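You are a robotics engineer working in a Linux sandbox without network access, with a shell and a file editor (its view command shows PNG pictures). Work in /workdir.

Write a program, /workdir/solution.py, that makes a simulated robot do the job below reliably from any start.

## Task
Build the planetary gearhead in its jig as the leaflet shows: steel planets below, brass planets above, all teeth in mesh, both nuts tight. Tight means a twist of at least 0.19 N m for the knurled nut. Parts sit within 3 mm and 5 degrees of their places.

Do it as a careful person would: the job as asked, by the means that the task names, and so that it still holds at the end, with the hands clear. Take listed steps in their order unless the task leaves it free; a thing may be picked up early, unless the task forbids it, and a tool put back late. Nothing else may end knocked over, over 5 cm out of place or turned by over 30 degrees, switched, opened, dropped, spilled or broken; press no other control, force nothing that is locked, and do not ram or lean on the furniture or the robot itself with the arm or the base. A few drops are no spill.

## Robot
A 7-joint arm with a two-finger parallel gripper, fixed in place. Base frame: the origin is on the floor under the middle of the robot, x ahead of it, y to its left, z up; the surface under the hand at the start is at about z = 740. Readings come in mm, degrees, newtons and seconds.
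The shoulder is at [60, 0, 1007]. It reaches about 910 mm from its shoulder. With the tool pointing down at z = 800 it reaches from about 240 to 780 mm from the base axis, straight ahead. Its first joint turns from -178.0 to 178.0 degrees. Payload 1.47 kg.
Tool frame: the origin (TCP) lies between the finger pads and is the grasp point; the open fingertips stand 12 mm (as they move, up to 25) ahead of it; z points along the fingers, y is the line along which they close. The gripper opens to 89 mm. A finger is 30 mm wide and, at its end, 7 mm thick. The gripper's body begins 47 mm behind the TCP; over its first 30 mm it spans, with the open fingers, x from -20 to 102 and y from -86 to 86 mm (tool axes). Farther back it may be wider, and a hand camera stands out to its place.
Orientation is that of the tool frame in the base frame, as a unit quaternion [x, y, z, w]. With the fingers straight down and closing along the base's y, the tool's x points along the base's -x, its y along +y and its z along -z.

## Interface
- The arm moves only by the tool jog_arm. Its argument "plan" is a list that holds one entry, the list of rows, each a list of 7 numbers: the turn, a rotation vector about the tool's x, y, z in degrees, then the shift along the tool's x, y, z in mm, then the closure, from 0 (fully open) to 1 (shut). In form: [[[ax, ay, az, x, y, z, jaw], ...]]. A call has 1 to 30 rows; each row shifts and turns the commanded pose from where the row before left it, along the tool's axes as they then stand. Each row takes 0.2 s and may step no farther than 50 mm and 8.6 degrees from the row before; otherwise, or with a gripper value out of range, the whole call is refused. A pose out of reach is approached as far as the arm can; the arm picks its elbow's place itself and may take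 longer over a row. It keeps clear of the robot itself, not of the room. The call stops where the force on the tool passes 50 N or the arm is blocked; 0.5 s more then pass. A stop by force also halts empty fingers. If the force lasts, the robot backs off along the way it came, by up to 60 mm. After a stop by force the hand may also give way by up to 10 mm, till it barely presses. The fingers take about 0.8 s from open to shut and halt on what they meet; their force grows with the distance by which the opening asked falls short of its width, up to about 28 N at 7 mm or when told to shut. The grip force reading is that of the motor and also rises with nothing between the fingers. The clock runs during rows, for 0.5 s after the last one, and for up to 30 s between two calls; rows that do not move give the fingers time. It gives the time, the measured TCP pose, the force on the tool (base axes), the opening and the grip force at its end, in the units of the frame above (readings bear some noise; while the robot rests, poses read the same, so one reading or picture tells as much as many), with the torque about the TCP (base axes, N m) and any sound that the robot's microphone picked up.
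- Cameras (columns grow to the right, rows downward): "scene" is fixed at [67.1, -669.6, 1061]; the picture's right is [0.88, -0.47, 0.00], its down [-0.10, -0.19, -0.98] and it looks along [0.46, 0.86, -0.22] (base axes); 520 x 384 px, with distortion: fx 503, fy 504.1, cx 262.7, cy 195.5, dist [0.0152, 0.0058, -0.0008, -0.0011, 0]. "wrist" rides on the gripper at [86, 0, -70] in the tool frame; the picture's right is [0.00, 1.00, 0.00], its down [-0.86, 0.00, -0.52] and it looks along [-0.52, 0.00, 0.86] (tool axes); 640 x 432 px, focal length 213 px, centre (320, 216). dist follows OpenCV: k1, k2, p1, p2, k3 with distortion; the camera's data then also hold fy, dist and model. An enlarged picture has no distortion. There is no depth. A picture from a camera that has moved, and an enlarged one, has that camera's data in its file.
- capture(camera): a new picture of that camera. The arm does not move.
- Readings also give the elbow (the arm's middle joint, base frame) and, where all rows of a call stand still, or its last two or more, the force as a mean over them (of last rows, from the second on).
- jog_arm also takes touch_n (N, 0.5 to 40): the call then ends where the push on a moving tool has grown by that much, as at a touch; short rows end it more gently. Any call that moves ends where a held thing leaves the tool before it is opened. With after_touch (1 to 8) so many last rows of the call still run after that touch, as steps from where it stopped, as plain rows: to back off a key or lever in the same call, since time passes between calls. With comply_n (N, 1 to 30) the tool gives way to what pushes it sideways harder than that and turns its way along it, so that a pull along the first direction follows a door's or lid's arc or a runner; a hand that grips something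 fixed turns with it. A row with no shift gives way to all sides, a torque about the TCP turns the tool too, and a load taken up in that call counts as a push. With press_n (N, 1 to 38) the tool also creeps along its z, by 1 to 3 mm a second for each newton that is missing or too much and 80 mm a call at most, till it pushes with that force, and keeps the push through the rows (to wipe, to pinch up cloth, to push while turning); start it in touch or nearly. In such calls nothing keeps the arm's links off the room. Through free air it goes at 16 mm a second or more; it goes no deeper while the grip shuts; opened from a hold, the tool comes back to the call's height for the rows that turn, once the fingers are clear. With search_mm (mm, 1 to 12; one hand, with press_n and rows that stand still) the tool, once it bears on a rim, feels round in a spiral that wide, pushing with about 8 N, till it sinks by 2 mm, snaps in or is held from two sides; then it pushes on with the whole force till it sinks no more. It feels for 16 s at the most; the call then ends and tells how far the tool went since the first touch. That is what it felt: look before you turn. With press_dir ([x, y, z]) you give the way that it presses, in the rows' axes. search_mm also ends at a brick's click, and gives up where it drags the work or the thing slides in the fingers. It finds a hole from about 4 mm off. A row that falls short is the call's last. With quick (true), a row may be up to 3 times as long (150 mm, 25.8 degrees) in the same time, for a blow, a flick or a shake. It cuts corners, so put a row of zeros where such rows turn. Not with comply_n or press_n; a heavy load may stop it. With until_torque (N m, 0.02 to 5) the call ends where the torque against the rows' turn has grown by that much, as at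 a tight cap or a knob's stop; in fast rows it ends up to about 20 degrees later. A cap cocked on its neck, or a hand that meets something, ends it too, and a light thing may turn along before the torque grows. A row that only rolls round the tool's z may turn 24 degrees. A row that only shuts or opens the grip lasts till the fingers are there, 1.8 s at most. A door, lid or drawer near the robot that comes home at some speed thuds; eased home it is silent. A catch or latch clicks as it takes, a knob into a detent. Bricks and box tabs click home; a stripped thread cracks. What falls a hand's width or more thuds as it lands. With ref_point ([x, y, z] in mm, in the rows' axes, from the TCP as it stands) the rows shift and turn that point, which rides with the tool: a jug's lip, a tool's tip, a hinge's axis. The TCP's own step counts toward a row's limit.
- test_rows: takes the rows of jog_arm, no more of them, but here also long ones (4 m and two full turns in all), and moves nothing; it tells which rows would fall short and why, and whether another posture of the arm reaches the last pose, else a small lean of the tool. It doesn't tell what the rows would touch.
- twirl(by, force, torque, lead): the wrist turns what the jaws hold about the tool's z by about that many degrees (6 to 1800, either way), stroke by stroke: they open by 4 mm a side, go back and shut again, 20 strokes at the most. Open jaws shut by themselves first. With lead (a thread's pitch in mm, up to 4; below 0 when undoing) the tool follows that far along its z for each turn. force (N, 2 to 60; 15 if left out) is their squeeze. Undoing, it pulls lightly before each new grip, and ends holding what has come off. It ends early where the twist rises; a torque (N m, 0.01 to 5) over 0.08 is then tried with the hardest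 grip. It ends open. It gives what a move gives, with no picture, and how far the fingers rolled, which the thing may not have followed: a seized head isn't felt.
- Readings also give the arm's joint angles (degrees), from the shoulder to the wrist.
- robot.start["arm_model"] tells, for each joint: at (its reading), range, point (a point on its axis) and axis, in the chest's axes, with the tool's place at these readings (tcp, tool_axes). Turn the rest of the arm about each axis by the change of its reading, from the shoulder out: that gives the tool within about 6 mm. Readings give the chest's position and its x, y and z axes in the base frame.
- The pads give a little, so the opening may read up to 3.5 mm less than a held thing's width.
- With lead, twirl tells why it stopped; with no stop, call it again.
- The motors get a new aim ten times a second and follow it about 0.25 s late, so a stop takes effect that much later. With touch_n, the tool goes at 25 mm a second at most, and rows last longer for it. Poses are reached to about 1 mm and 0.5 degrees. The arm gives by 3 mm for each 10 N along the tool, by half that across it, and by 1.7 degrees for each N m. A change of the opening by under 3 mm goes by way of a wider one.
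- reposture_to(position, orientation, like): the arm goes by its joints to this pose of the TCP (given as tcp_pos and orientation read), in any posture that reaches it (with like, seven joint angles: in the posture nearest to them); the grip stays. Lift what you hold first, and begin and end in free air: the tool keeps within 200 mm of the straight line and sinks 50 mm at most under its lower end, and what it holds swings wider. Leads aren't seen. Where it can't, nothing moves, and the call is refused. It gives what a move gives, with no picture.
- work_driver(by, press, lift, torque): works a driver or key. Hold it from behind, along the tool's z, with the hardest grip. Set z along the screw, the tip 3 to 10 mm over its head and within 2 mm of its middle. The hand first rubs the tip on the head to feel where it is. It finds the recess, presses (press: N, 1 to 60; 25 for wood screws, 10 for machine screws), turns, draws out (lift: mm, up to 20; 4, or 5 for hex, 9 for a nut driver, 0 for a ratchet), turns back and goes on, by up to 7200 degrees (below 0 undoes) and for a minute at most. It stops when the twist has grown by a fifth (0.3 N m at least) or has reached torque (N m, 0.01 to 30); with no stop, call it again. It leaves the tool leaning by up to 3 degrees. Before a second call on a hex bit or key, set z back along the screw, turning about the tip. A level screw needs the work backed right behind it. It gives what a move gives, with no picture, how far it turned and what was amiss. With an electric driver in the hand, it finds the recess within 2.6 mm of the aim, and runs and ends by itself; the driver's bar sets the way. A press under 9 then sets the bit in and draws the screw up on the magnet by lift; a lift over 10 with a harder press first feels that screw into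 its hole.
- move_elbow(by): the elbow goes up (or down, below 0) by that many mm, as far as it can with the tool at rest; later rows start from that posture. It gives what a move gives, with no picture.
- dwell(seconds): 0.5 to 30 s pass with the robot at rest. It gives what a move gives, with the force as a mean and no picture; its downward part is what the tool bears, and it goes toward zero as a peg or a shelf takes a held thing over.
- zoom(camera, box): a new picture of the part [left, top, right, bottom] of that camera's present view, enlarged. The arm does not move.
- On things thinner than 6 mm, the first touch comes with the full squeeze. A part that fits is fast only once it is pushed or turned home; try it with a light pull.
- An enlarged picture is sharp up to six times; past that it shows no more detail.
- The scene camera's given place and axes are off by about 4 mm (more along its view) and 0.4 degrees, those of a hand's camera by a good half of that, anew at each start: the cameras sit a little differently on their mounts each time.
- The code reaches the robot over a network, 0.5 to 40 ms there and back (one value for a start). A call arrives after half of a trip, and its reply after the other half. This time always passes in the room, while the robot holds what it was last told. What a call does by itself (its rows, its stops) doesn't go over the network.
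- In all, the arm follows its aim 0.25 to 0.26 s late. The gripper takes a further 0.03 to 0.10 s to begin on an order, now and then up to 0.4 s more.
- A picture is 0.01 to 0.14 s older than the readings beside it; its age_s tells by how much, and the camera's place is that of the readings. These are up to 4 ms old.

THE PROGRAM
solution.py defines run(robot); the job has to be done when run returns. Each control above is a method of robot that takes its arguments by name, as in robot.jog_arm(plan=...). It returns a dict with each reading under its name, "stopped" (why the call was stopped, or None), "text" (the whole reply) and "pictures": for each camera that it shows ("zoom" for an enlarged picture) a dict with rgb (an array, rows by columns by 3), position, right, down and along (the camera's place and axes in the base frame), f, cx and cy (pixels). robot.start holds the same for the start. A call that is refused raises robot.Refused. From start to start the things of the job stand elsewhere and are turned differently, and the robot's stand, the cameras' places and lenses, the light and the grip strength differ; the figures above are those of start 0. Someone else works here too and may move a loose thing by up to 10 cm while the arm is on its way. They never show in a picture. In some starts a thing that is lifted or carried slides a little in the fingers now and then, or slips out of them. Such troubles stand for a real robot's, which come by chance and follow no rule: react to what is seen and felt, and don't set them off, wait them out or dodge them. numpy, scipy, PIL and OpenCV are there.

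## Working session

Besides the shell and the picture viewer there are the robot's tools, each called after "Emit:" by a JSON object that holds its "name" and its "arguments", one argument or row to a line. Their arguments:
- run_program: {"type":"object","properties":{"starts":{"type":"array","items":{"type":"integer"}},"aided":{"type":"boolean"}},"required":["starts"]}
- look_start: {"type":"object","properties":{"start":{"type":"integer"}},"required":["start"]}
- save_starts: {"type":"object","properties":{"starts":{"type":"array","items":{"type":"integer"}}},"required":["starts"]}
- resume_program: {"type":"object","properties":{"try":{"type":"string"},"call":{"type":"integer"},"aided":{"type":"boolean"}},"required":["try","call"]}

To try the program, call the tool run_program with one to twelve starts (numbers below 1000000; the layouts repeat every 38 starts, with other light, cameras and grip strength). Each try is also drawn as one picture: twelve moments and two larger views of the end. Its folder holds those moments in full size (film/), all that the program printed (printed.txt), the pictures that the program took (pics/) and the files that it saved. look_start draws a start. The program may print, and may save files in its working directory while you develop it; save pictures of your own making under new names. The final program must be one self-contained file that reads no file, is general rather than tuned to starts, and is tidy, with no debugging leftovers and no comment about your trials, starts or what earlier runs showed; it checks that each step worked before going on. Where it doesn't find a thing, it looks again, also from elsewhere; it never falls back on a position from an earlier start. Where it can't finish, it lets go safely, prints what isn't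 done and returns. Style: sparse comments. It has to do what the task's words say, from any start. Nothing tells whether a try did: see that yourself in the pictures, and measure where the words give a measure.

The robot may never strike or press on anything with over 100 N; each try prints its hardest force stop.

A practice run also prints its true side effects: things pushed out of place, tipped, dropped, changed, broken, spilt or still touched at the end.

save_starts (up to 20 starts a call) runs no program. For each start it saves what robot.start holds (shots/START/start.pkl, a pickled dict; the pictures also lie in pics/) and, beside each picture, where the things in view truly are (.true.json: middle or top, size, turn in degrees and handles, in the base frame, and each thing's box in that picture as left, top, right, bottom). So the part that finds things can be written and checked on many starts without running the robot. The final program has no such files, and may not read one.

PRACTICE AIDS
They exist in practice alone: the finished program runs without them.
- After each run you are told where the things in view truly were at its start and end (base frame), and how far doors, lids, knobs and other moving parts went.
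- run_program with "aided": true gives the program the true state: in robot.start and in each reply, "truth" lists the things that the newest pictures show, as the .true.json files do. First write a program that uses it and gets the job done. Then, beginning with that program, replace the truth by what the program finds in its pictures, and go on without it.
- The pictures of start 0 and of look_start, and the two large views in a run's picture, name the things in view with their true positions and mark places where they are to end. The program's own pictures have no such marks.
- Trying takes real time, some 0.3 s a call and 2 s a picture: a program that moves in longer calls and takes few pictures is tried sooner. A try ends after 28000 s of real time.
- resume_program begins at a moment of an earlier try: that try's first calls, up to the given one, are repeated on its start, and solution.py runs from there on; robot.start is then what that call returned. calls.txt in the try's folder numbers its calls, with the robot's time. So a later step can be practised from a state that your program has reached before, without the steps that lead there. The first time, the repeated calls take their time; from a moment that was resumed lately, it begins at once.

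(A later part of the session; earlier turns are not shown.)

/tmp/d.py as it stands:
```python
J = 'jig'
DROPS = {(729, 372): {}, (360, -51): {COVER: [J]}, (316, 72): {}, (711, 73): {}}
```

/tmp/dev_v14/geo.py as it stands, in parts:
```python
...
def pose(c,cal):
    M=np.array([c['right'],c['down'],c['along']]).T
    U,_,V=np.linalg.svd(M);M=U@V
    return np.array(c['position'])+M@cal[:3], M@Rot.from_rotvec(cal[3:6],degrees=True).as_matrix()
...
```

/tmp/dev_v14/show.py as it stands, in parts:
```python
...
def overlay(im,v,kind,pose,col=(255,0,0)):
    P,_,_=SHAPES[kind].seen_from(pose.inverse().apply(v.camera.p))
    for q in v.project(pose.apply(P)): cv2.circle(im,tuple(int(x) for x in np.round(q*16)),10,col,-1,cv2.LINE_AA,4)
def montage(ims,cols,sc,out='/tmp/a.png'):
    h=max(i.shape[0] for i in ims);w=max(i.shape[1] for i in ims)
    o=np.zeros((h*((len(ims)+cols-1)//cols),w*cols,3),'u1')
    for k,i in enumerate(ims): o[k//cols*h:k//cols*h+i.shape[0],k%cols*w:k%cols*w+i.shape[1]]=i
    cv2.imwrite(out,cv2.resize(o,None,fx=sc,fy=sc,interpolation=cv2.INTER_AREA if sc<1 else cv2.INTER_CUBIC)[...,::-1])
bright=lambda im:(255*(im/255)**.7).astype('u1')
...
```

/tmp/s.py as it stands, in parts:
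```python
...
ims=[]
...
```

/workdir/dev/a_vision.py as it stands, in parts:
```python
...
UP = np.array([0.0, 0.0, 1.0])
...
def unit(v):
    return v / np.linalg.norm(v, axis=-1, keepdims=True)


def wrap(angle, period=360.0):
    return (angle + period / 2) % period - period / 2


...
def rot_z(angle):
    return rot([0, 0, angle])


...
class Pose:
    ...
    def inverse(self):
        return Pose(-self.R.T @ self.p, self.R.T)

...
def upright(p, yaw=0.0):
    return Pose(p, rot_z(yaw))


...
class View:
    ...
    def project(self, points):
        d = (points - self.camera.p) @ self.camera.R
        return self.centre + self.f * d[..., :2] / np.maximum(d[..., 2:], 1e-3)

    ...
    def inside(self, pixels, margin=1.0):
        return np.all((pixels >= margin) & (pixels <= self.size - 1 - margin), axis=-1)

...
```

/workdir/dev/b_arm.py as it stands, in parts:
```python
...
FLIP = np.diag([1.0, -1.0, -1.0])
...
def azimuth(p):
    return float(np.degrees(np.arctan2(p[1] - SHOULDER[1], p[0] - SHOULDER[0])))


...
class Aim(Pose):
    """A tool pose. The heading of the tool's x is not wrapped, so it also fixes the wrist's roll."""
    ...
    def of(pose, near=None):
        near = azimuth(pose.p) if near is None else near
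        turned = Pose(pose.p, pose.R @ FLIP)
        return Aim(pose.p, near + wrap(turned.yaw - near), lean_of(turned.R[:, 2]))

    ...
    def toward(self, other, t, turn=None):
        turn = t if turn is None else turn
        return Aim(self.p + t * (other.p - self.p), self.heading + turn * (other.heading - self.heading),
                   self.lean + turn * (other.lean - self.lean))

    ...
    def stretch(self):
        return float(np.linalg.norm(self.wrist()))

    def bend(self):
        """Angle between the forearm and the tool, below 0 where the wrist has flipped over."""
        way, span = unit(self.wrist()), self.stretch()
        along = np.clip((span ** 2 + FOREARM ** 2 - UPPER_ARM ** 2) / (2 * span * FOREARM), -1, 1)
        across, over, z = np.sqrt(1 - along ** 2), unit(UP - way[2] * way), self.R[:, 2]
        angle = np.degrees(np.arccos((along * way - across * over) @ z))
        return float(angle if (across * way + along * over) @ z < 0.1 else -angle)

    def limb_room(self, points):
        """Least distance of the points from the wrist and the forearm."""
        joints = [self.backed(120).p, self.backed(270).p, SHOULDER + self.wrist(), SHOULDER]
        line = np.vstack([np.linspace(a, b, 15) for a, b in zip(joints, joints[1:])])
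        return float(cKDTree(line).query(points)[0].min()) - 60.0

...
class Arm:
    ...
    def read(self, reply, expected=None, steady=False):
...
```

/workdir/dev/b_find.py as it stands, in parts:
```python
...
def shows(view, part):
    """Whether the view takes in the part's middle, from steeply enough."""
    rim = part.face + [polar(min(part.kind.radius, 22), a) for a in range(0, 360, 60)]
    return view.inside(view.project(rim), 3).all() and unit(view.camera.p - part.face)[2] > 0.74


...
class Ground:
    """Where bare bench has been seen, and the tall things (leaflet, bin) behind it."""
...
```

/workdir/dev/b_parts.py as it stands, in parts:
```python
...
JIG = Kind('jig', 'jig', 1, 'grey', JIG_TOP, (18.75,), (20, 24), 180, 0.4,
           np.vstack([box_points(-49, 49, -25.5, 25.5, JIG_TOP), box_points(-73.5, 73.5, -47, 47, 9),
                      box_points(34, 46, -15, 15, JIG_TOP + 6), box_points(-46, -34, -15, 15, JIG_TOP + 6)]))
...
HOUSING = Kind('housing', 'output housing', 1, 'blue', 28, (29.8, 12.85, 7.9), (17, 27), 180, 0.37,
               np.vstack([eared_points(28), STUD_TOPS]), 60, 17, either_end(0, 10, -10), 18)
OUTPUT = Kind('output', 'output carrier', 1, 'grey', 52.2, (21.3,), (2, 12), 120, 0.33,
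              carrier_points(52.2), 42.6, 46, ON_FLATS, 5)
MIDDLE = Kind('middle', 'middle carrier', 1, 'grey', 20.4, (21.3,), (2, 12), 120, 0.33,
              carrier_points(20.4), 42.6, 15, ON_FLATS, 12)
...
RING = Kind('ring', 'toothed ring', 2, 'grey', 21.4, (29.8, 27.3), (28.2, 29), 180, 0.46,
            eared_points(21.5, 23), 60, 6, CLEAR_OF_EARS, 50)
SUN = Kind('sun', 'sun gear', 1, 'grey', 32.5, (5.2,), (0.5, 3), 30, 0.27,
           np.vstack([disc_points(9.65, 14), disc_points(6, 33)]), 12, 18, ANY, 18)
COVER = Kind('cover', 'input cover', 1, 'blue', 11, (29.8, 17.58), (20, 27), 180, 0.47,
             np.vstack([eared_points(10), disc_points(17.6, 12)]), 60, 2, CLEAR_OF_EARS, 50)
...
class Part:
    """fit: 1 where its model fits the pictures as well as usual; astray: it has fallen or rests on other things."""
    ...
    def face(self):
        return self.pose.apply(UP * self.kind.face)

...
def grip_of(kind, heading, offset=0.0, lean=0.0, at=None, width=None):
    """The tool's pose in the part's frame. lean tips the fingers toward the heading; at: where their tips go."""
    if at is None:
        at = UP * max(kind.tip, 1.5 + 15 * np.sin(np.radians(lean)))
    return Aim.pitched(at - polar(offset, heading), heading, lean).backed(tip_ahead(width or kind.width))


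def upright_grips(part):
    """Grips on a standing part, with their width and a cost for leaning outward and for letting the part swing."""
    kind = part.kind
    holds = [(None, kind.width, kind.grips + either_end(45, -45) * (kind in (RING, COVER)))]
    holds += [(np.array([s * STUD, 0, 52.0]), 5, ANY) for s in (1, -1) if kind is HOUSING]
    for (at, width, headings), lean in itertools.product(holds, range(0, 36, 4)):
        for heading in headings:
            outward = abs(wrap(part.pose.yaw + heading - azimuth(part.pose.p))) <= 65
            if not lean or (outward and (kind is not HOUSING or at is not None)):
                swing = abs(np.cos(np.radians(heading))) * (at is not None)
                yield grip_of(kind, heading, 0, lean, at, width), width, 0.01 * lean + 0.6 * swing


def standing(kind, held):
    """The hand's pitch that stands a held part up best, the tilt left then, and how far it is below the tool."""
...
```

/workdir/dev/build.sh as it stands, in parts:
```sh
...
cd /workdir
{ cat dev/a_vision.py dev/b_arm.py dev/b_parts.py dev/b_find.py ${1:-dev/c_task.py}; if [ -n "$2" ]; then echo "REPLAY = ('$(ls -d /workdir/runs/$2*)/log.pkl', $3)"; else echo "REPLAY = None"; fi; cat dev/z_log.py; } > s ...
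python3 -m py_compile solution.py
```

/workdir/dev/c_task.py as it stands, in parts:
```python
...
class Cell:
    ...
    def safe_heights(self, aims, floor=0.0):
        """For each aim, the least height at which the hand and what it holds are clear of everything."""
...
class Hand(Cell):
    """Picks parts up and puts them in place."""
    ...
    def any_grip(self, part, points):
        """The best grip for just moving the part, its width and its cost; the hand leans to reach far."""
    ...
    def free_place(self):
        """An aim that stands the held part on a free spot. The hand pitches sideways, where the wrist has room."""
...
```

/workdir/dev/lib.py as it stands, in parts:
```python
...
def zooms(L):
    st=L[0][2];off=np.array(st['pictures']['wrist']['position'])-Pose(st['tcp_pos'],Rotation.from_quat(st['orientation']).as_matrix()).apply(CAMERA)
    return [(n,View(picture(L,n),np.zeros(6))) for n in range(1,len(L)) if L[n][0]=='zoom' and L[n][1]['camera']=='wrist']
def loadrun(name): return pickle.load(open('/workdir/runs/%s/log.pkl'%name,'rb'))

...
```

```bash
cd /workdir; cat > /tmp/g3.py <<'E'
exec(open('/workdir/dev/lib.py').read())
def note(*a): print(*a)
exec(open('/workdir/dev/c_task.py').read())
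h=Hand.__new__(Hand);h.jig=upright([560,60,740],20);h.failed=[];J=h.jig
lev=lambda z,t=0:J*upright(UP*(54+z),t)
full=[Part(JIG,J),Part(HOUSING,J*upright(UP*26)),Part(RING,lev(0)),Part(RING,lev(21.5)),Part(SUN,lev(29))]
pts=np.vstack([q.tops for q in full])
for xy in ((729,372),(732,298),(712,275),(800,250)):
  for rel in (0,20,45,70,90):
    p=Part(HOUSING,upright([*xy,740],azimuth(xy)+rel));g,w,c=h.any_grip(p,pts)
    if g is None: print(xy,rel,'none');continue
    a=Aim.of(p.pose*g);print(xy,rel,'w',w,'cost %.2f'%c,'heading in part %.0f'%wrap(a.heading-p.pose.yaw),'lean %.0f'%np.linalg.norm(a.lean),g.p)
class A: pass
h.arm=A();h.ground=Ground();h.loose=[];h.built=full
for k in (COVER,MIDDLE,OUTPUT):
  for xy in ((660,150),(450,-150),(400,300)):
    R=rot_z(30)@FLIP;p=Part(k,Pose([*xy,740+k.body.points[:,2].max()],R),astray=True);g,w,c=h.any_grip(p,pts);a=Aim.of(p.pose*g)
    h.part=p;h.hold=A();h.hold.pose=g.inverse();h.hold.width=w;h.arm.aim=a;h.arm.gap=w;h.arm.jaw=1.0
    t=time.time();f=h.free_place();print(k.name,'cost %.2f'%c,a.heading,a.lean,standing(k,g.inverse()),'->',f.p,f.heading,f.lean,'bend',f.bend(),f.stretch(),'limb',f.limb_room(pts),'%.1f'%(time.time()-t))
    print('   ',h.safe_heights([a.toward(f,t) for t in np.linspace(0,1,12)]))
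E
OMP_NUM_THREADS=1 timeout 560 python3 /tmp/g3.py | sed 's/np.float64//g'
```

```text
(729, 372) 0 w 5 cost 0.43 heading in part 60 lean 12 [-42.56  -4.43  76.08]
(729, 372) 20 w 5 cost 0.25 heading in part -75 lean 8 [-40.89   3.31  76.38]
(729, 372) 45 w 5 cost 0.13 heading in part -90 lean 12 [-40.     5.12  76.08]
(729, 372) 70 w 5 cost 0.12 heading in part -90 lean 12 [-40.     5.12  76.08]
(729, 372) 90 w 5 cost 0.16 heading in part -90 lean 16 [-40.     6.78  75.66]
(732, 298) 0 w 5 cost 0.02 heading in part 90 lean 0 [-40.     0.    76.61]
(732, 298) 20 w 5 cost 0.01 heading in part -90 lean 0 [-40.     0.    76.61]
(732, 298) 45 w 5 cost 0.05 heading in part -90 lean 4 [-40.     1.72  76.55]
(732, 298) 70 w 5 cost 0.04 heading in part -90 lean 4 [-40.     1.72  76.55]
(732, 298) 90 w 5 cost 0.08 heading in part -90 lean 8 [-40.     3.43  76.38]
(712, 275) 0 w 60 cost 0.00 heading in part 0 lean 0 [ 0.    0.   37.83]
(712, 275) 20 w 60 cost 0.00 heading in part -10 lean 0 [ 0.    0.   37.83]
(712, 275) 45 w 60 cost 0.01 heading in part -10 lean 0 [ 0.    0.   37.83]
(712, 275) 70 w 5 cost 0.00 heading in part -90 lean 0 [-40.     0.    76.61]
(712, 275) 90 w 60 cost 0.02 heading in part -10 lean 0 [ 0.    0.   37.83]
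(800, 250) 0 w 5 cost 0.47 heading in part 60 lean 16 [-43.39  -5.88  75.66]
(800, 250) 20 w 5 cost 0.33 heading in part -75 lean 16 [-41.76   6.55  75.66]
(800, 250) 45 w 5 cost 0.17 heading in part -90 lean 16 [-40.     6.78  75.66]
(800, 250) 70 w 5 cost 0.16 heading in part -90 lean 16 [-40.     6.78  75.66]
(800, 250) 90 w 5 cost 0.20 heading in part -90 lean 20 [40.    8.42 75.13]
cover cost 1.27 75.0 [-31.88   8.54   0.  ] ((76.0), (71.00000000000003), (31.749091539160986)) -> [596.25 261.65 771.75] -56.0 [-63.01 -42.5    0.  ] bend 92.06841257596942 561.2950438531124 limb 188.5253027496129 0.0
    [817.17 824.45 827.85 826.93 821.57 814.25 817.91 818.58 815.93 809.93 800.78 788.93]
cover cost 1.25 -14.999999999999972 [ 8.54 31.88 -0.  ] ((76.0), (71.00000000000003), (31.749091539161007)) -> [ 441.16 -168.72  771.75] 59.0 [ 65.14 -39.14   0.  ] bend 88.60268304740968 414.8239589198341 limb 232.7542364113885 0.0
    [817.17 821.24 821.68 818.48 811.93 816.54 818.55 817.79 814.25 808.06 799.49 788.93]
cover cost 1.25 44.99999999999996 [-23.33  23.33   0.  ] ((76.0), (71.0), (40.104650799153426)) -> [385.11 320.88 780.1 ] -38.0 [-46.79 -59.89   0.  ] bend 89.60900178890637 442.7869748496563 limb 307.2357754472261 0.0
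    [825.25 827.91 826.62 821.47 812.76 816.17 819.55 820.39 818.52 813.93 806.76 797.29]
middle cost 1.12 89.99999999999996 [-39.   0.   0.] ((76.0), (64.99999999999997), (25.56401289104376)) -> [632.49 232.73 767.95] -59.0 [-65.14 -39.14   0.  ] bend 91.7760368721917 577.4658576273805 limb 152.7044646217623 0.0
    [799.65 803.55 805.65 805.57 803.11 798.29 799.73 801.17 800.39 797.21 791.65 783.93]
middle cost 1.11 -14.999999999999996 [10.09 37.67 -0.  ] ((76.0), (65.0), (25.559286513843936)) -> [ 445.77 -161.06  767.95] 59.0 [ 65.14 -39.14   0.  ] bend 87.71913519653944 412.3586884473954 limb 223.3274192077376 0.0
    [800.32 804.47 806.28 805.68 802.7  803.95 805.76 805.47 803.02 798.46 791.98 783.83]
middle cost 1.11 44.99999999999998 [-27.58  27.58   0.  ] ((76.0), (65.0), (25.54816713437291)) -> [392.15 315.37 767.95] -38.0 [-46.79 -59.89   0.  ] bend 88.43247583306622 443.2810176767255 limb 297.23830947012766 0.0
    [800.32 804.22 805.66 804.59 801.05 801.19 803.3  803.37 801.29 797.12 790.99 783.17]
output cost 1.10 89.99999999999994 [-39.   0.   0.] ((76.0), (64.99999999999997), (23.704228285560042)) -> [640.66 219.13 767.95] -59.0 [-65.14 -39.14   0.  ] bend 90.37748064289944 573.8693143621108 limb 138.2530631904967 0.0
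    [801.1  805.08 806.88 806.15 802.75 796.77 800.   803.89 805.35 804.03 799.81 792.79]
output cost 1.08 -14.999999999999986 [10.09 37.67 -0.  ] ((76.0), (65.0), (23.750749818096576)) -> [ 453.94 -147.45  767.95] 59.0 [ 65.14 -39.14   0.  ] bend 86.48383647843383 406.0526281710795 limb 207.77050472499928 0.0
    [801.76 805.19 806.13 804.52 800.47 802.9  806.82 808.58 808.03 805.12 799.94 792.73]
output cost 1.08 44.99999999999997 [-27.58  27.58   0.  ] ((76.0), (65.0), (23.70422828556002)) -> [404.66 305.6  767.95] -38.0 [-46.79 -59.89   0.  ] bend 87.18455043043487 437.649426461833 limb 282.76616551538314 0.0
    [801.76 805.05 805.69 803.65 799.05 800.03 804.3  806.45 806.31 803.79 798.96 792.03]
```

```bash
cd /workdir; python3 - <<'E'
def sub(f,a,b,n=1):
    s=open(f).read();assert s.count(a)>=1,(f,a);assert n!=1 or s.count(a)==1,(f,a,s.count(a));open(f,'w').write(s.replace(a,b))
sub('dev/b_parts.py','''                swing = abs(np.cos(np.radians(heading))) * (at is not None)
                yield grip_of(kind, heading, 0, lean, at, width), width, 0.01 * lean + 0.6 * swing''','''                swing = 0 if at is None else 0.12 + 0.6 * abs(np.cos(np.radians(heading)))
                yield grip_of(kind, heading, 0, lean, at, width), width, 0.01 * lean + swing''')
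E
cat dev/c_task.py dev/t6.py dev/t7.py /tmp/d.py > /tmp/task.py; dev/build.sh /tmp/task.py; python3 dev/undef.py
```

```text
attr? self ladder 2132
```

Emit:
{"name": "run_program", "arguments": {
  "starts": [10,11,18,1],
  "aided": true
}}

```text
start 10: the program ran to its end; ended at 1291 s after 643 calls; force stops 0; side effects: none; picture: runs/019_start10/film.png
truly, at the start (base frame, mm): output housing middle [729.0, 372.0, 788.0], turned 44.0 degrees; output carrier middle [664.0, 227.0, 772.0], turned -149.0 degrees; middle carrier middle [540.0, 383.0, 756.0], turned 175.0 degrees; sun gear middle [475.0, 208.0, 756.0], turned -52.0 degrees; steel planet gear middle [759.0, -247.0, 746.0], turned -53.0 degrees; steel planet gear middle [773.0, -57.0, 746.0], turned -33.0 degrees; steel planet gear middle [514.0, 123.0, 746.0], turned -95.0 degrees; toothed ring middle [444.0, 5.0, 751.0], turned -114.0 degrees; brass planet gear middle [654.0, -23.0, 746.0], turned 130.0 degrees; brass planet gear middle [578.0, -153.0, 746.0], turned -81.0 degrees; brass planet gear middle [472.0, -204.0, 746.0], turned 48.0 degrees; toothed ring middle [671.0, -105.0, 751.0], turned 101.0 degrees; input cover middle [745.0, 39.0, 746.0], turned -57.0 degrees; knurled nut middle [562.0, -276.0, 750.0], turned -89.0 degrees; knurled nut middle [763.0, -190.0, 750.0], turned 16.0 degrees
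truly, at the end (base frame, mm): output housing middle [590.0, 50.0, 813.0], turned 89.0 degrees; sun gear middle [590.0, 50.0, 840.0], turned -75.0 degrees; toothed ring middle [590.0, 51.0, 805.0], turned 89.0 degrees; toothed ring middle [590.0, 51.0, 826.0], turned 89.0 degrees; input cover middle [590.0, 50.0, 843.0], turned 89.0 degrees; knurled nut middle [590.0, 10.0, 857.0], turned -81.0 degrees; knurled nut middle [590.0, 90.0, 857.0], turned 6.0 degrees; carrier stand middle [565.0, 245.0, 752.0], turned -90.0 degrees
3.0], 0), ('output', [590.0, 51.0, 782.0], 0), ('middle', [591.0, 50.0, 819.0], 0), ('sun ge', [590.0, 50.0, 840.0], 0), ('steel ', [607.0, 48.0, 809.0], 0), ('steel ', [580.0, 37.0, 808.0], 0), ('toothe', [590.0, 51.0, 805.0], 0), ('brass ', [581.0, 37.0, 829.0], 0), ('brass ', [607.0, 50.0, 829.0], 0), ('toothe', [590.0, 51.0, 826.0], 0), ('input ', [590.0, 50.0, 843.0], 0), ('knurle', [590.0, 11.0, 857.0], 0), ('knurle', [590.0, 91.0, 857.0], 0), ('carrie', [565.0, 245.0, 752.0], 0), ('leafle', [940.0, -32.0, 873.0], 0)]
[537] NUTS undo 0.10 stopped in row 2: 0.09850206095303449 [-0.04, -0.01, 0.11] [(-94.0, [10.0, 857.0]), (6.0, [90.0, 857.0])]
[543] NUTS undo 0.14 stopped in row 5: 6.022320225044918 [0.07, -0.01, 0.02] [(-92.0, [10.0, 857.0]), (6.0, [90.0, 857.0])]
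[549] NUTS undo 0.18 stopped in row 2: 1.0990913256481036 [-0.01, 0.0, 0.14] [(-93.0, [10.0, 857.0]), (6.0, [90.0, 857.0])]
[555] NUTS undo 0.22  29.338023901828706 [-0.01, 0.01, -0.18] [(-78.0, [11.0, 857.0]), (7.0, [91.0, 857.0])]
[563] NUTS undo 0.30  29.67417727506554 [-0.01, 0.01, -0.04] [(-52.0, [10.0, 857.0]), (7.0, [90.0, 857.0])]
[569] NUTS undo 0.30  29.84407327610146 [0.04, 0.0, -0.01] [(-22.0, [10.0, 857.0]), (7.0, [90.0, 857.0])]
[576] NUTS undo 0.30  29.906817732685667 [0.0, 0.01, -0.01] [(8.0, [10.0, 857.0]), (7.0, [90.0, 857.0])]
[578] NUTS twirl back [(68.0, [10.0, 857.0]), (6.0, [90.0, 857.0])]
[586] NUTS do 0.06  -45.04330735488555 [0.03, 0.03, 0.01] [(23.0, [10.0, 857.0]), (6.0, [90.0, 857.0])]
[593] NUTS do 0.06  -45.055168991644315 [0.03, 0.01, 0.01] [(-22.0, [10.0, 857.0]), (6.0, [90.0, 857.0])]
[600] NUTS do 0.06 stopped in row 16 -22.818653240942126 [0.0, 0.03, -0.05] [(-45.0, [10.0, 857.0]), (6.0, [90.0, 857.0])]
[606] NUTS do 0.09 stopped in row 9: -11.540517880109604 [0.0, -0.03, -0.03] [(-56.0, [10.0, 857.0]), (6.0, [90.0, 857.0])]
[614] NUTS do 0.12 stopped in row 4: -3.942653513756852 [-0.03, 0.0, -0.05] [(-60.0, [10.0, 857.0]), (6.0, [90.0, 857.0])]
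[620] NUTS do 0.15 stopped in row 4: -5.047789354254512 [-0.02, 0.0, -0.05] [(-65.0, [10.0, 857.0]), (6.0, [90.0, 857.0])]
[628] NUTS do 0.18 stopped in row 5: -5.7811795219873865 [-0.04, -0.01, -0.06] [(-71.0, [10.0, 857.0]), (6.0, [90.0, 857.0])]
[634] NUTS do 0.21 stopped in row 8: -10.395184149837291 [0.05, -0.04, -0.12] [(-79.0, [10.0, 857.0]), (6.0, [90.0, 857.0])]
[640] NUTS do 0.24 stopped in row 7: -8.915602872406566 [0.01, -0.01, -0.06] [(-81.0, [10.0, 857.0]), (6.0, [90.0, 857.0])]
real 2585 s, cpu 151

start 11: the program ran to its end; ended at 1548 s after 712 calls; force stops 0; side effects: none; picture: runs/019_start11/film.png
truly, at the start (base frame, mm): output housing middle [360.0, -51.0, 788.0], turned 127.0 degrees; output carrier middle [349.0, 174.0, 772.0], turned 131.0 degrees; middle carrier middle [694.0, 2.0, 756.0], turned -118.0 degrees; sun gear middle [646.0, 175.0, 756.0], turned -128.0 degrees; steel planet gear middle [663.0, -221.0, 746.0], turned -6.0 degrees; steel planet gear middle [290.0, -240.0, 746.0], turned 98.0 degrees; steel planet gear middle [406.0, -145.0, 746.0], turned -82.0 degrees; toothed ring middle [588.0, -273.0, 751.0], turned -100.0 degrees; brass planet gear middle [403.0, -269.0, 746.0], turned 3.0 degrees; brass planet gear middle [365.0, -296.0, 746.0], turned -77.0 degrees; brass planet gear middle [411.0, -214.0, 746.0], turned -175.0 degrees; toothed ring middle [726.0, -331.0, 751.0], turned -76.0 degrees; input cover middle [699.0, -88.0, 746.0], turned -16.0 degrees; knurled nut middle [478.0, -261.0, 750.0], turned -122.0 degrees; knurled nut middle [576.0, -423.0, 750.0], turned 132.0 degrees; carrier stand middle [515.0, 95.0, 752.0], turned -90.0 degrees
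truly, at the end (base frame, mm): output housing middle [540.0, -100.0, 813.0], turned 89.0 degrees; sun gear middle [540.0, -100.0, 840.0], turned -162.0 degrees; toothed ring middle [540.0, -100.0, 805.0], turned -91.0 degrees; toothed ring middle [540.0, -100.0, 826.0], turned -91.0 degrees; input cover middle [540.0, -100.0, 843.0], turned -91.0 degrees; knurled nut middle [540.0, -140.0, 857.0], turned -148.0 degrees; knurled nut middle [540.0, -60.0, 857.0], turned 122.0 degrees; carrier stand middle [515.0, 95.0, 752.0], turned -90.0 degrees; leaflet middle [903.0, -85.0, 873.0], turned -89.0 degrees
809.0], 0), ('steel ', [545.0, -116.0, 808.0], 0), ('toothe', [540.0, -100.0, 805.0], 0), ('brass ', [525.0, -93.0, 829.0], 0), ('brass ', [554.0, -91.0, 829.0], 0), ('brass ', [541.0, -117.0, 829.0], 0), ('toothe', [540.0, -100.0, 826.0], 0), ('input ', [540.0, -100.0, 843.0], 0), ('knurle', [540.0, -140.0, 857.0], 0), ('knurle', [540.0, -60.0, 857.0], 0), ('carrie', [515.0, 95.0, 752.0], 0)]
[613] NUTS undo 0.10 stopped in row 3: 1.409921958511056 [-0.05, -0.01, 0.14] [(-148.0, [-140.0, 857.0]), (116.0, [-60.0, 857.0])]
[619] NUTS undo 0.14 stopped in row 2: 0.5791173929721793 [-0.01, -0.03, 0.16] [(-147.0, [-140.0, 857.0]), (117.0, [-60.0, 857.0])]
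[625] NUTS undo 0.18 stopped in row 3: 1.2320953278263609 [0.01, -0.03, 0.13] [(-148.0, [-140.0, 857.0]), (117.0, [-60.0, 857.0])]
[631] NUTS undo 0.22  29.427925875219927 [-0.04, -0.03, -0.07] [(-147.0, [-140.0, 857.0]), (119.0, [-60.0, 857.0])]
[637] NUTS undo 0.30  29.593216774621986 [0.0, -0.01, -0.12] [(-147.0, [-140.0, 857.0]), (121.0, [-60.0, 857.0])]
[643] NUTS undo 0.30  29.796444506044665 [0.04, -0.01, -0.09] [(-147.0, [-140.0, 857.0]), (122.0, [-60.0, 857.0])]
[649] NUTS undo 0.30  29.41402201885805 [0.02, 0.04, -0.17] [(-147.0, [-140.0, 857.0]), (124.0, [-60.0, 857.0])]
[651] NUTS twirl back [(-147.0, [-140.0, 857.0]), (126.0, [-60.0, 857.0])]
[657] NUTS do 0.06 stopped in row 2: 0.056617247503069734 [0.01, 0.03, -0.09] [(-147.0, [-141.0, 857.0]), (126.0, [-61.0, 857.0])]
[663] NUTS do 0.06 stopped in row 2: -0.4463462495728976 [0.03, 0.03, -0.14] [(-147.0, [-140.0, 857.0]), (125.0, [-60.0, 857.0])]
[669] NUTS do 0.06 stopped in row 2: -0.3381208558876878 [-0.04, 0.01, -0.08] [(-147.0, [-140.0, 857.0]), (125.0, [-60.0, 857.0])]
[675] NUTS do 0.09 stopped in row 2: -0.4286351529836274 [0.03, 0.01, -0.15] [(-147.0, [-140.0, 857.0]), (125.0, [-60.0, 857.0])]
[681] NUTS do 0.12 stopped in row 2: -0.0273077525629688 [0.02, 0.02, -0.12] [(-148.0, [-140.0, 857.0]), (125.0, [-60.0, 857.0])]
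[687] NUTS do 0.15 stopped in row 3: -1.9138772856283843 [0.03, 0.0, -0.13] [(-147.0, [-140.0, 857.0]), (126.0, [-60.0, 857.0])]
[695] NUTS do 0.18 stopped in row 10 -13.178023988966906 [-0.05, 0.0, -0.06] [(-148.0, [-140.0, 857.0]), (125.0, [-60.0, 857.0])]
[702] NUTS do 0.21 stopped in row 9: -11.931221717704538 [-0.04, 0.06, -0.12] [(-148.0, [-140.0, 857.0]), (124.0, [-60.0, 857.0])]
[709] NUTS do 0.24  -44.836400394023116 [0.01, -0.04, 0.14] [(-148.0, [-140.0, 857.0]), (122.0, [-60.0, 857.0])]
real 3157 s, cpu 174

start 18: the program crashed; ended at 51 s after 39 calls; force stops 0; side effects: none; picture: runs/019_start18/film.png
truly, at the start (base frame, mm): output housing middle [316.0, 72.0, 788.0], turned 79.0 degrees; output carrier middle [716.0, 351.0, 772.0], turned 178.0 degrees; middle carrier middle [468.0, 361.0, 756.0], turned -141.0 degrees; sun gear middle [682.0, 241.0, 756.0], turned -139.0 degrees; steel planet gear middle [490.0, -131.0, 746.0], turned 159.0 degrees; steel planet gear middle [500.0, -222.0, 746.0], turned 108.0 degrees; steel planet gear middle [416.0, 26.0, 746.0], turned 87.0 degrees; toothed ring middle [417.0, -230.0, 751.0], turned 179.0 degrees; brass planet gear middle [576.0, -202.0, 746.0], turned -78.0 degrees; brass planet gear middle [472.0, -349.0, 746.0], turned 153.0 degrees; brass planet gear middle [455.0, -82.0, 746.0], turned -4.0 degrees; toothed ring middle [667.0, -253.0, 751.0], turned -162.0 degrees; input cover middle [686.0, -1.0, 746.0], turned -109.0 degrees; knurled nut middle [384.0, -316.0, 750.0], turned 11.0 degrees; knurled nut middle [540.0, -306.0, 750.0], turned -26.0 degrees
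truly, at the end (base frame, mm): output housing middle [316.0, 72.0, 788.0], turned 79.0 degrees; output carrier middle [716.0, 351.0, 772.0], turned 178.0 degrees; middle carrier middle [468.0, 361.0, 756.0], turned -141.0 degrees; sun gear middle [682.0, 241.0, 756.0], turned -139.0 degrees; steel planet gear middle [490.0, -131.0, 746.0], turned 159.0 degrees; steel planet gear middle [500.0, -222.0, 746.0], turned 108.0 degrees; steel planet gear middle [416.0, 26.0, 746.0], turned 87.0 degrees; toothed ring middle [417.0, -230.0, 751.0], turned 179.0 degrees; brass planet gear middle [576.0, -202.0, 746.0], turned -78.0 degrees; brass planet gear middle [472.0, -349.0, 746.0], turned 153.0 degrees; brass planet gear middle [455.0, -82.0, 746.0], turned -4.0 degrees; toothed ring middle [667.0, -253.0, 751.0], turned -162.0 degrees; input cover middle [686.0, -1.0, 746.0], turned -109.0 degrees; knurled nut middle [384.0, -316.0, 750.0], turned 11.0 degrees; knurled nut middle [540.0, -306.0, 750.0], turned -26.0 degrees; carrier stand middle [515.0, 195.0, 752.0], turned -90.0 degrees
[23] unwound [39.5, -5.8, 1.6, 113.0, 0.0, 72.7, -94.2]
[39] jig [540.7   -0.19 740.23] -89.91 [-0.82 -0.25 -1.89  0.01  0.16 -0.04] 27 0.11
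[39] stock 15 ['housing'] ste 1.33 ste 1.32 cov 1.14 mid 1.10 bra 1.05 nut 1.05 sta 1.04 nut 1.03 bra 1.02 rin 1.01 rin 0.99 bra 0.96 ste 0.93 sun 0.88 out 0.85
real 152 s, cpu 50
Traceback (most recent call last):
  File "solution.py", line 2210, in run
    _run(_Rec(robot, replay, REPLAY[1] if REPLAY else 0))
    ~~~~^^^^^^^^^^^^^^^^^^^^^^^^^^^^^^^^^^^^^^^^^^^^^^^^^
  File "solution.py", line 2050, in run
    job.build()
    ~~~~~~~~~^^
  File "solution.py", line 2129, in build
    super().build()
    ~~~~~~~~~~~~~^^
  File "solution.py", line 2029, in build
    self.find_jig()
    ~~~~~~~~~~~~~^^
  File "solution.py", line 2067, in find_jig
    here = [p.pose.p[:2] for p in self.loose if p.kind is HOUSING][0]
           ~~~~~~~~~~~~~~~~~~~~~~~~~~~~~~~~~~~~~~~~~~~~~~~~~~~~~~~^^^
IndexError: list index out of range

start 1: the program ran to its end; ended at 1371 s after 615 calls; force stops 0; side effects: none; picture: runs/019_start1/film.png
truly, at the start (base frame, mm): output housing middle [711.0, 73.0, 788.0], turned -124.0 degrees; output carrier middle [376.0, 155.0, 772.0], turned 23.0 degrees; middle carrier middle [610.0, 329.0, 756.0], turned 142.0 degrees; sun gear middle [602.0, 240.0, 756.0], turned 144.0 degrees; steel planet gear middle [546.0, -192.0, 746.0], turned 35.0 degrees; steel planet gear middle [496.0, -288.0, 746.0], turned 24.0 degrees; steel planet gear middle [494.0, -246.0, 746.0], turned 61.0 degrees; toothed ring middle [620.0, -181.0, 751.0], turned -107.0 degrees; brass planet gear middle [424.0, 2.0, 746.0], turned -5.0 degrees; brass planet gear middle [382.0, -42.0, 746.0], turned -174.0 degrees; brass planet gear middle [324.0, -188.0, 746.0], turned 134.0 degrees; toothed ring middle [618.0, -365.0, 751.0], turned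 58.0 degrees; input cover middle [670.0, -67.0, 746.0], turned -20.0 degrees; knurled nut middle [443.0, -141.0, 750.0], turned -166.0 degrees; knurled nut middle [729.0, -154.0, 750.0], turned -31.0 degrees; carrier stand middle [515.0, 145.0, 752.0], turned -90.0 degrees
truly, at the end (base frame, mm): output housing middle [540.0, -50.0, 813.0], turned 89.0 degrees; sun gear middle [540.0, -51.0, 840.0], turned 126.0 degrees; toothed ring middle [540.0, -50.0, 805.0], turned -91.0 degrees; toothed ring middle [540.0, -50.0, 826.0], turned 89.0 degrees; input cover middle [540.0, -51.0, 843.0], turned -91.0 degrees; knurled nut middle [540.0, -90.0, 857.0], turned 170.0 degrees; knurled nut middle [540.0, -10.0, 857.0], turned 16.0 degrees; carrier stand middle [515.0, 145.0, 752.0], turned -90.0 degrees; leaflet middle [891.0, -75.0, 873.0], turned -92.0 degrees
36.0, 809.0], 0), ('steel ', [524.0, -48.0, 808.0], 0), ('steel ', [546.0, -65.0, 808.0], 0), ('toothe', [540.0, -50.0, 805.0], 0), ('brass ', [548.0, -35.0, 829.0], 0), ('brass ', [549.0, -64.0, 829.0], 0), ('brass ', [523.0, -51.0, 829.0], 0), ('toothe', [540.0, -50.0, 826.0], 0), ('input ', [540.0, -50.0, 843.0], 0), ('knurle', [540.0, -90.0, 857.0], 0), ('knurle', [540.0, -10.0, 857.0], 0), ('carrie', [515.0, 145.0, 752.0], 0)]
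[513] NUTS undo 0.10 stopped in row 3: 1.0510118214348587 [-0.05, -0.02, 0.12] [(171.0, [-90.0, 857.0]), (4.0, [-10.0, 857.0])]
[521] NUTS undo 0.14 stopped in row 11 15.024455430323727 [0.04, 0.01, 0.09] [(171.0, [-90.0, 857.0]), (5.0, [-10.0, 857.0])]
[527] NUTS undo 0.18 stopped in row 2: 0.3432359625103274 [-0.03, -0.02, 0.17] [(170.0, [-90.0, 857.0]), (4.0, [-10.0, 857.0])]
[533] NUTS undo 0.22  29.81952597700063 [-0.01, -0.03, -0.16] [(171.0, [-90.0, 857.0]), (7.0, [-10.0, 857.0])]
[539] NUTS undo 0.30  29.68459110985596 [0.14, 0.06, -0.14] [(171.0, [-90.0, 857.0]), (10.0, [-10.0, 857.0])]
[545] NUTS undo 0.30  29.687435668470798 [0.01, -0.01, -0.16] [(171.0, [-90.0, 857.0]), (12.0, [-10.0, 857.0])]
[551] NUTS undo 0.30  29.71726725603377 [0.09, -0.02, -0.23] [(171.0, [-90.0, 857.0]), (15.0, [-10.0, 857.0])]
[553] NUTS twirl back [(171.0, [-90.0, 857.0]), (17.0, [-10.0, 857.0])]
[559] NUTS do 0.06 stopped in row 3: -1.4633830969141286 [-0.04, 0.03, -0.11] [(171.0, [-90.0, 857.0]), (17.0, [-10.0, 857.0])]
[565] NUTS do 0.06 stopped in row 2: 0.10927189326719855 [-0.04, 0.0, -0.12] [(171.0, [-90.0, 857.0]), (17.0, [-10.0, 857.0])]
[571] NUTS do 0.06 stopped in row 2: -0.061178485864228804 [-0.01, 0.03, -0.12] [(171.0, [-90.0, 857.0]), (17.0, [-10.0, 857.0])]
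[577] NUTS do 0.09 stopped in row 2: -0.5632660153983231 [0.0, 0.01, -0.16] [(171.0, [-90.0, 857.0]), (17.0, [-10.0, 857.0])]
[583] NUTS do 0.12 stopped in row 3: -0.7653769272122126 [0.04, 0.02, -0.17] [(170.0, [-90.0, 857.0]), (16.0, [-10.0, 857.0])]
[589] NUTS do 0.15 stopped in row 2: -0.38407125963438915 [0.03, -0.01, -0.13] [(170.0, [-90.0, 857.0]), (17.0, [-10.0, 857.0])]
[596] NUTS do 0.18 stopped in row 4: -5.043147376348863 [0.0, 0.01, 0.01] [(170.0, [-90.0, 857.0]), (17.0, [-10.0, 857.0])]
[604] NUTS do 0.21 stopped in row 4: -3.5746110386215193 [-0.04, 0.02, -0.07] [(170.0, [-90.0, 857.0]), (16.0, [-10.0, 857.0])]
[612] NUTS do 0.24 stopped in row 3: -1.9837925135380488 [0.06, 0.04, 0.01] [(170.0, [-90.0, 857.0]), (16.0, [-10.0, 857.0])]
real 2828 s, cpu 137
```

```bash
cd /workdir; for s in 10 11 1; do echo == $s; grep -h "twirl \|NUTS wring\|TROUBLE\|make room\|scan\|TRUTH\|set down\|press" runs/019_start$s/printed.txt | grep -v "NUTS twirl back" | sed 's/np.float64//g' | cut -c1-200; done
```

```text
== 10
[43] make room housing 0.41 -32.02 [ -6.36 -10.18   0.  ] [  2.23 -38.64  63.94] ((12.0), (0.0), (76.07667133855436)) 5
[55] set down [-0.14 -0.52 -0.08] [390.13 289.43 816.76] -18.21 [ -3.71 -11.26   0.  ] [22.1, 6.5, 21.6, 139.1, -25.6, 31.5, 83.2]
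[58] TRUTH set down housing [([418.0, 320.0, 788.0], 0)]
[111] TROUBLE Trouble('the steel planet is no longer where it was') 
[132] press {'comply_n': 1} 0.3 [-0.04 -0.25  0.3 ] [-1.52 -0.28  3.17] 
[169] make room steel 0.08 -8.45 [-1.18 -7.91  0.  ] [ 0.21 -0.   23.51] ((8.0), (0.0), (28.95445106279)) 19
[179] set down [-0.1  -0.2   0.25] [ 635.62 -221.4   770.22] -10.07 [-1.37 -7.69  0.  ] [-13.9, 38.3, -8.5, 99.7, 12.0, 35.1, -19.6]
[182] TRUTH set down steel [([640.0, -223.0, 746.0], 0), ([584.0, 66.0, 809.0], 0), ([580.0, 37.0, 809.0], 0)]
[327] press {'comply_n': 1} 0.09 [0.43 0.42 0.09] [-0.62  0.04 -0.22] 
[351] press {'comply_n': 1} 0.65 [1.39 0.55 0.65] [-0.86 -0.13  2.85] 
[385] make room nut 0.08 -24.34 [-3.3  -7.29  0.  ] [ 0.14  0.   23.9 ] ((7.999999999999998), (0.0), (33.646309991834855)) 25
[395] set down [-0.14  0.05  0.09] [ 655.69 -158.75  774.1 ] -24.5 [-3.2  -7.02  0.  ] [-6.9, 37.8, -8.8, 99.9, 7.0, 35.1, 5.7]
[398] TRUTH set down nut [([562.0, -276.0, 750.0], 0), ([660.0, -161.0, 750.0], 0)]
[415] twirl [ 0.05 39.17 91.52] 38.1 ['fingers rolled: 1070.0', 'strokes: 7']
[416] NUTS twirl 15 [(-89.0, [-276.0, 750.0]), (64.0, [90.0, 860.0])]
[418] twirl [ 0.75 39.37 87.72] 37.6 ['fingers rolled: 900.0', 'strokes: 6']
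[419] NUTS twirl 15 [(-89.0, [-276.0, 750.0]), (-116.0, [90.0, 857.0])]
[420] twirl [ 0.75 39.47 87.22] 38.1 ['fingers rolled: 363.0', 'strokes: 8', 'stopped: the twist at the wrist rose to the torque asked for']
[421] NUTS twirl 15 [(-89.0, [-276.0, 750.0]), (9.0, [90.0, 857.0])]
[441] twirl [ -0.45 -40.22  89.83] 37.6 ['fingers rolled: 1060.0', 'strokes: 7']
[442] NUTS twirl 15 [(-37.0, [10.0, 860.0]), (9.0, [90.0, 857.0])]
[443] twirl [  0.05 -39.82  87.73] 37.6 ['fingers rolled: 900.0', 'strokes: 6']
[444] NUTS twirl 15 [(144.0, [11.0, 858.0]), (9.0, [91.0, 857.0])]
[445] twirl [  0.85 -40.02  86.53] 38.0 ['fingers rolled: 209.0', 'strokes: 4', 'stopped: the twist at the wrist rose to the torque asked for']
[446] NUTS twirl 15 [(-85.0, [11.0, 857.0]), (9.0, [91.0, 857.0])]
[456] twirl [ 0.75 39.98 87.63] 38.2 ['fingers rolled: 27.0', 'strokes: 2', 'stopped: the twist at the wrist rose to the torque asked for']
[457] NUTS twirl 60 [(-85.0, [11.0, 857.0]), (8.0, [91.0, 857.0])]
[489] NUTS wring True [(-84.0, [10.0, 857.0]), (6.0, [90.0, 857.0])]
[499] twirl [  0.25 -40.13  86.63] 37.9 ['fingers rolled: 38.0', 'strokes: 2', 'stopped: the twist at the wrist rose to the torque asked for']
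[500] NUTS twirl 60 [(-89.0, [11.0, 857.0]), (5.0, [90.0, 857.0])]
[527] NUTS wring True [(-93.0, [11.0, 857.0]), (6.0, [91.0, 857.0])]
== 11
[103] press {'comply_n': 1} -0.42 [-1.1  -0.16 -0.42] [-1.44  0.34  3.55] 
[127] press {'comply_n': 1} -0.4 [ 0.98  0.3  -0.4 ] [-1.36  0.4   3.38] 
[151] press {'comply_n': 1} -0.89 [-1.16  0.65 -0.89] [-1.12  0.32  3.76] 
[167] TROUBLE Trouble('the toothed ring is no longer where it was') 
[241] press {'comply_n': 1} 10.84 [ 1.03  0.01 10.84] [-1.02  0.21  4.39] 
[247] press {'search_mm': 2} -0.26 [-0.75 -0.33 -0.26] [-1.56  0.28  3.78]  it sank and bears again, or is h
[294] press {'comply_n': 1} -0.11 [-0.17  0.27 -0.11] [-1.22  0.3   3.12] 
[330] make room ring 0.08 -30.81 [-4.1  -6.87  0.  ] [ 0.65  0.   16.18] ((8.0), (0.0), (26.63031419967614)) 60
[342] set down [ 0.05  0.08 -0.2 ] [ 610.02 -280.    766.77] -31.69 [-4.19 -6.79  0.  ] [-18.8, 38.7, -8.9, 99.7, 8.0, 34.2, -0.1]
[345] TRUTH set down ring [([540.0, -101.0, 805.0], 0), ([614.0, -282.0, 751.0], 0)]
[384] press {'comply_n': 1} 11.44 [ 1.53 -0.42 11.44] [-0.82  0.31  4.96] 
[389] press {'search_mm': 2} 0.24 [-0.94 -1.08  0.24] [-0.63  0.31  3.74]  it sank and bears again, or is h
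[413] TRUTH dropped cover [([673.0, -129.0, 746.0], 0)]
[414] TROUBLE Trouble('the input cover slipped out of the fingers') 
[467] twirl [  0.1  -40.85  89.61] 37.7 ['fingers rolled: 1060.0', 'strokes: 7']
[468] NUTS twirl 15 [(-81.0, [-141.0, 860.0]), (132.0, [-423.0, 750.0])]
[469] twirl [ -0.9  -39.75  88.11] 37.7 ['fingers rolled: 900.0', 'strokes: 6']
[470] NUTS twirl 15 [(99.0, [-140.0, 858.0]), (132.0, [-423.0, 750.0])]
[471] twirl [ -0.9  -39.05  87.21] 37.7 ['fingers rolled: 415.0', 'strokes: 7', 'stopped: the twist at the wrist rose to the torque asked for']
[472] NUTS twirl 15 [(-143.0, [-140.0, 857.0]), (132.0, [-423.0, 750.0])]
[492] press {'comply_n': 1} 0.06 [-1.03  0.55  0.06] [-1.22  0.1   3.77] 
[495] twirl [-0.9  39.55 89.41] 37.9 ['fingers rolled: 1050.0', 'strokes: 7']
[496] NUTS twirl 15 [(-143.0, [-140.0, 857.0]), (-168.0, [-60.0, 860.0])]
[497] twirl [-0.2  39.95 87.31] 37.9 ['fingers rolled: 900.0', 'strokes: 6']
[498] NUTS twirl 15 [(-142.0, [-140.0, 857.0]), (12.0, [-60.0, 858.0])]
[499] twirl [ 0.2  39.95 87.21] 37.9 ['fingers rolled: 478.0', 'strokes: 8']
[500] NUTS twirl 15 [(-143.0, [-140.0, 857.0]), (127.0, [-60.0, 857.0])]
[501] twirl [ 2.4  41.65 87.71] 37.9 ['fingers rolled: 580.0', 'strokes: 8']
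[502] NUTS twirl 15 [(-143.0, [-140.0, 857.0]), (122.0, [-60.0, 857.0])]
[519] twirl [ -0.9  -39.64  86.71] 37.5 ['fingers rolled: 461.0', 'strokes: 5', 'stopped: the twist at the wrist rose to the torque asked for']
[520] NUTS twirl 60 [(-146.0, [-140.0, 857.0]), (122.0, [-60.0, 857.0])]
[550] NUTS wring True [(-147.0, [-140.0, 857.0]), (123.0, [-60.0, 857.0])]
[560] twirl [ 0.8  40.76 87.41] 37.9 ['fingers rolled: 574.0', 'strokes: 6', 'stopped: the twist at the wrist rose to the torque asked for']
[561] NUTS twirl 60 [(-147.0, [-139.0, 857.0]), (120.0, [-59.0, 857.0])]
[603] NUTS wring True [(-148.0, [-140.0, 857.0]), (116.0, [-60.0, 857.0])]
== 1
[196] press {'comply_n': 1} 11.12 [ 1.55 -1.49 11.12] [-0.6   0.57  4.49] 
[269] press {'comply_n': 1} -1.37 [-1.27  0.27 -1.37] [-1.66  0.1   3.37] 
[295] press {'comply_n': 1} 23.44 [-0.   -0.34 23.44] [-0.55 -0.19 -1.55] 
[296] press {'comply_n': 1} 18.85 [ 0.39 -0.48 18.85] [-1.22 -0.43  2.02] 
[297] press {'comply_n': 1} 18.65 [ 0.39 -0.48 18.65] [-0.1  -0.13  3.79] 
[298] press {'search_mm': 2} 16.64 [ 0.56 -0.7  16.64] [-1.27  1.69  3.95] 
[299] press {'comply_n': 1} 16.54 [ 0.27 -0.64 16.54] [-0.42  1.08  3.73] 
[305] press {'comply_n': 1} 32.65 [-1.    0.08 32.65] [-0.02 -0.21  1.8 ] 
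[306] press {'comply_n': 1} 20.15 [-0.8  -0.12 20.15] [ 0.42 -0.96 -0.33] 
[307] press {'comply_n': 1} 9.15 [-0.55  0.    9.15] [ 0.35 -0.87 -0.27] 
[308] press {'comply_n': 1} -0.55 [-0.37  0.48 -0.55] [-0.58 -0.76  1.42] 
[356] press {'comply_n': 1} 6.34 [-0.18 -0.17  6.34] [-0.6   0.66  2.75] 
[357] press {'comply_n': 1} -0.36 [-0.81 -0.47 -0.36] [0.13 0.62 2.63] 
[382] twirl [ -0.61 -39.91  90.19] 38.1 ['fingers rolled: 1090.0', 'strokes: 7']
[383] NUTS twirl 15 [(-158.0, [-89.0, 860.0]), (-31.0, [-154.0, 750.0])]
[384] twirl [ -1.01 -40.11  88.79] 38.1 ['fingers rolled: 900.0', 'strokes: 6']
[385] NUTS twirl 15 [(21.0, [-90.0, 857.0]), (-31.0, [-154.0, 750.0])]
[387] twirl [ -0.71 -40.01  86.29] 38.1 ['fingers rolled: 212.0', 'strokes: 5', 'stopped: the twist at the wrist rose to the torque asked for']
[388] NUTS twirl 15 [(174.0, [-89.0, 857.0]), (-31.0, [-154.0, 750.0])]
[409] press {'comply_n': 1} 0.05 [-1.07  0.43  0.05] [-1.14  0.55  3.42] 
[412] twirl [-0.31 40.59 90.39] 37.8 ['fingers rolled: 1060.0', 'strokes: 7']
[413] NUTS twirl 15 [(174.0, [-89.0, 857.0]), (72.0, [-9.0, 860.0])]
[414] twirl [ 0.09 40.59 88.69] 37.8 ['fingers rolled: 900.0', 'strokes: 6']
[415] NUTS twirl 15 [(174.0, [-90.0, 857.0]), (-107.0, [-10.0, 858.0])]
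[419] twirl [-0.11 39.69 86.49] 37.8 ['fingers rolled: 504.0', 'strokes: 8']
[420] NUTS twirl 15 [(173.0, [-90.0, 857.0]), (11.0, [-10.0, 857.0])]
[421] twirl [-0.01 39.29 86.29] 37.8 ['fingers rolled: 365.0', 'strokes: 7', 'stopped: the twist at the wrist rose to the torque asked for']
[422] NUTS twirl 15 [(173.0, [-91.0, 857.0]), (8.0, [-11.0, 857.0])]
[433] twirl [ -0.31 -40.61  87.2 ] 37.8 ['fingers rolled: 1.0', 'strokes: 2', 'stopped: the twist at the wrist rose to the torque asked for']
[434] NUTS twirl 60 [(173.0, [-90.0, 857.0]), (9.0, [-10.0, 857.0])]
[462] NUTS wring True [(170.0, [-90.0, 857.0]), (8.0, [-10.0, 857.0])]
[474] twirl [ 0.6  38.19 87.4 ] 37.8 ['fingers rolled: 371.0', 'strokes: 8', 'stopped: the twist at the wrist rose to the torque asked for']
[475] NUTS twirl 60 [(171.0, [-90.0, 857.0]), (6.0, [-10.0, 857.0])]
[502] NUTS wring True [(170.0, [-90.0, 857.0]), (3.0, [-10.0, 857.0])]
```

```bash
cd /workdir; cat > /tmp/c4.py <<'E'
exec(open('/workdir/dev/lib.py').read())
L,F=loadrun('019_start18');ims=[]
p=Part(HOUSING,upright([316,72,740],79))
for n,v in zooms(L)[:14]:
    px=v.project(p.face[None])
    if v.inside(px,0).all():
        print(n,'steep %.3f'%unit(v.camera.p-p.face)[2],px,shows(v,p));im=bright(v.rgb);overlay(im,v,'housing',p.pose);ims.append(im)
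montage(ims,3,0.7)
E
OMP_NUM_THREADS=1 timeout 500 python3 /tmp/c4.py
```

```text
11 steep 0.726 [[ 57.63 101.9 ]] False
14 steep 0.734 [[124.09 217.91]] False
17 steep 0.702 [[157.97 307.46]] False
20 steep 0.649 [[160.94 375.81]] False
```

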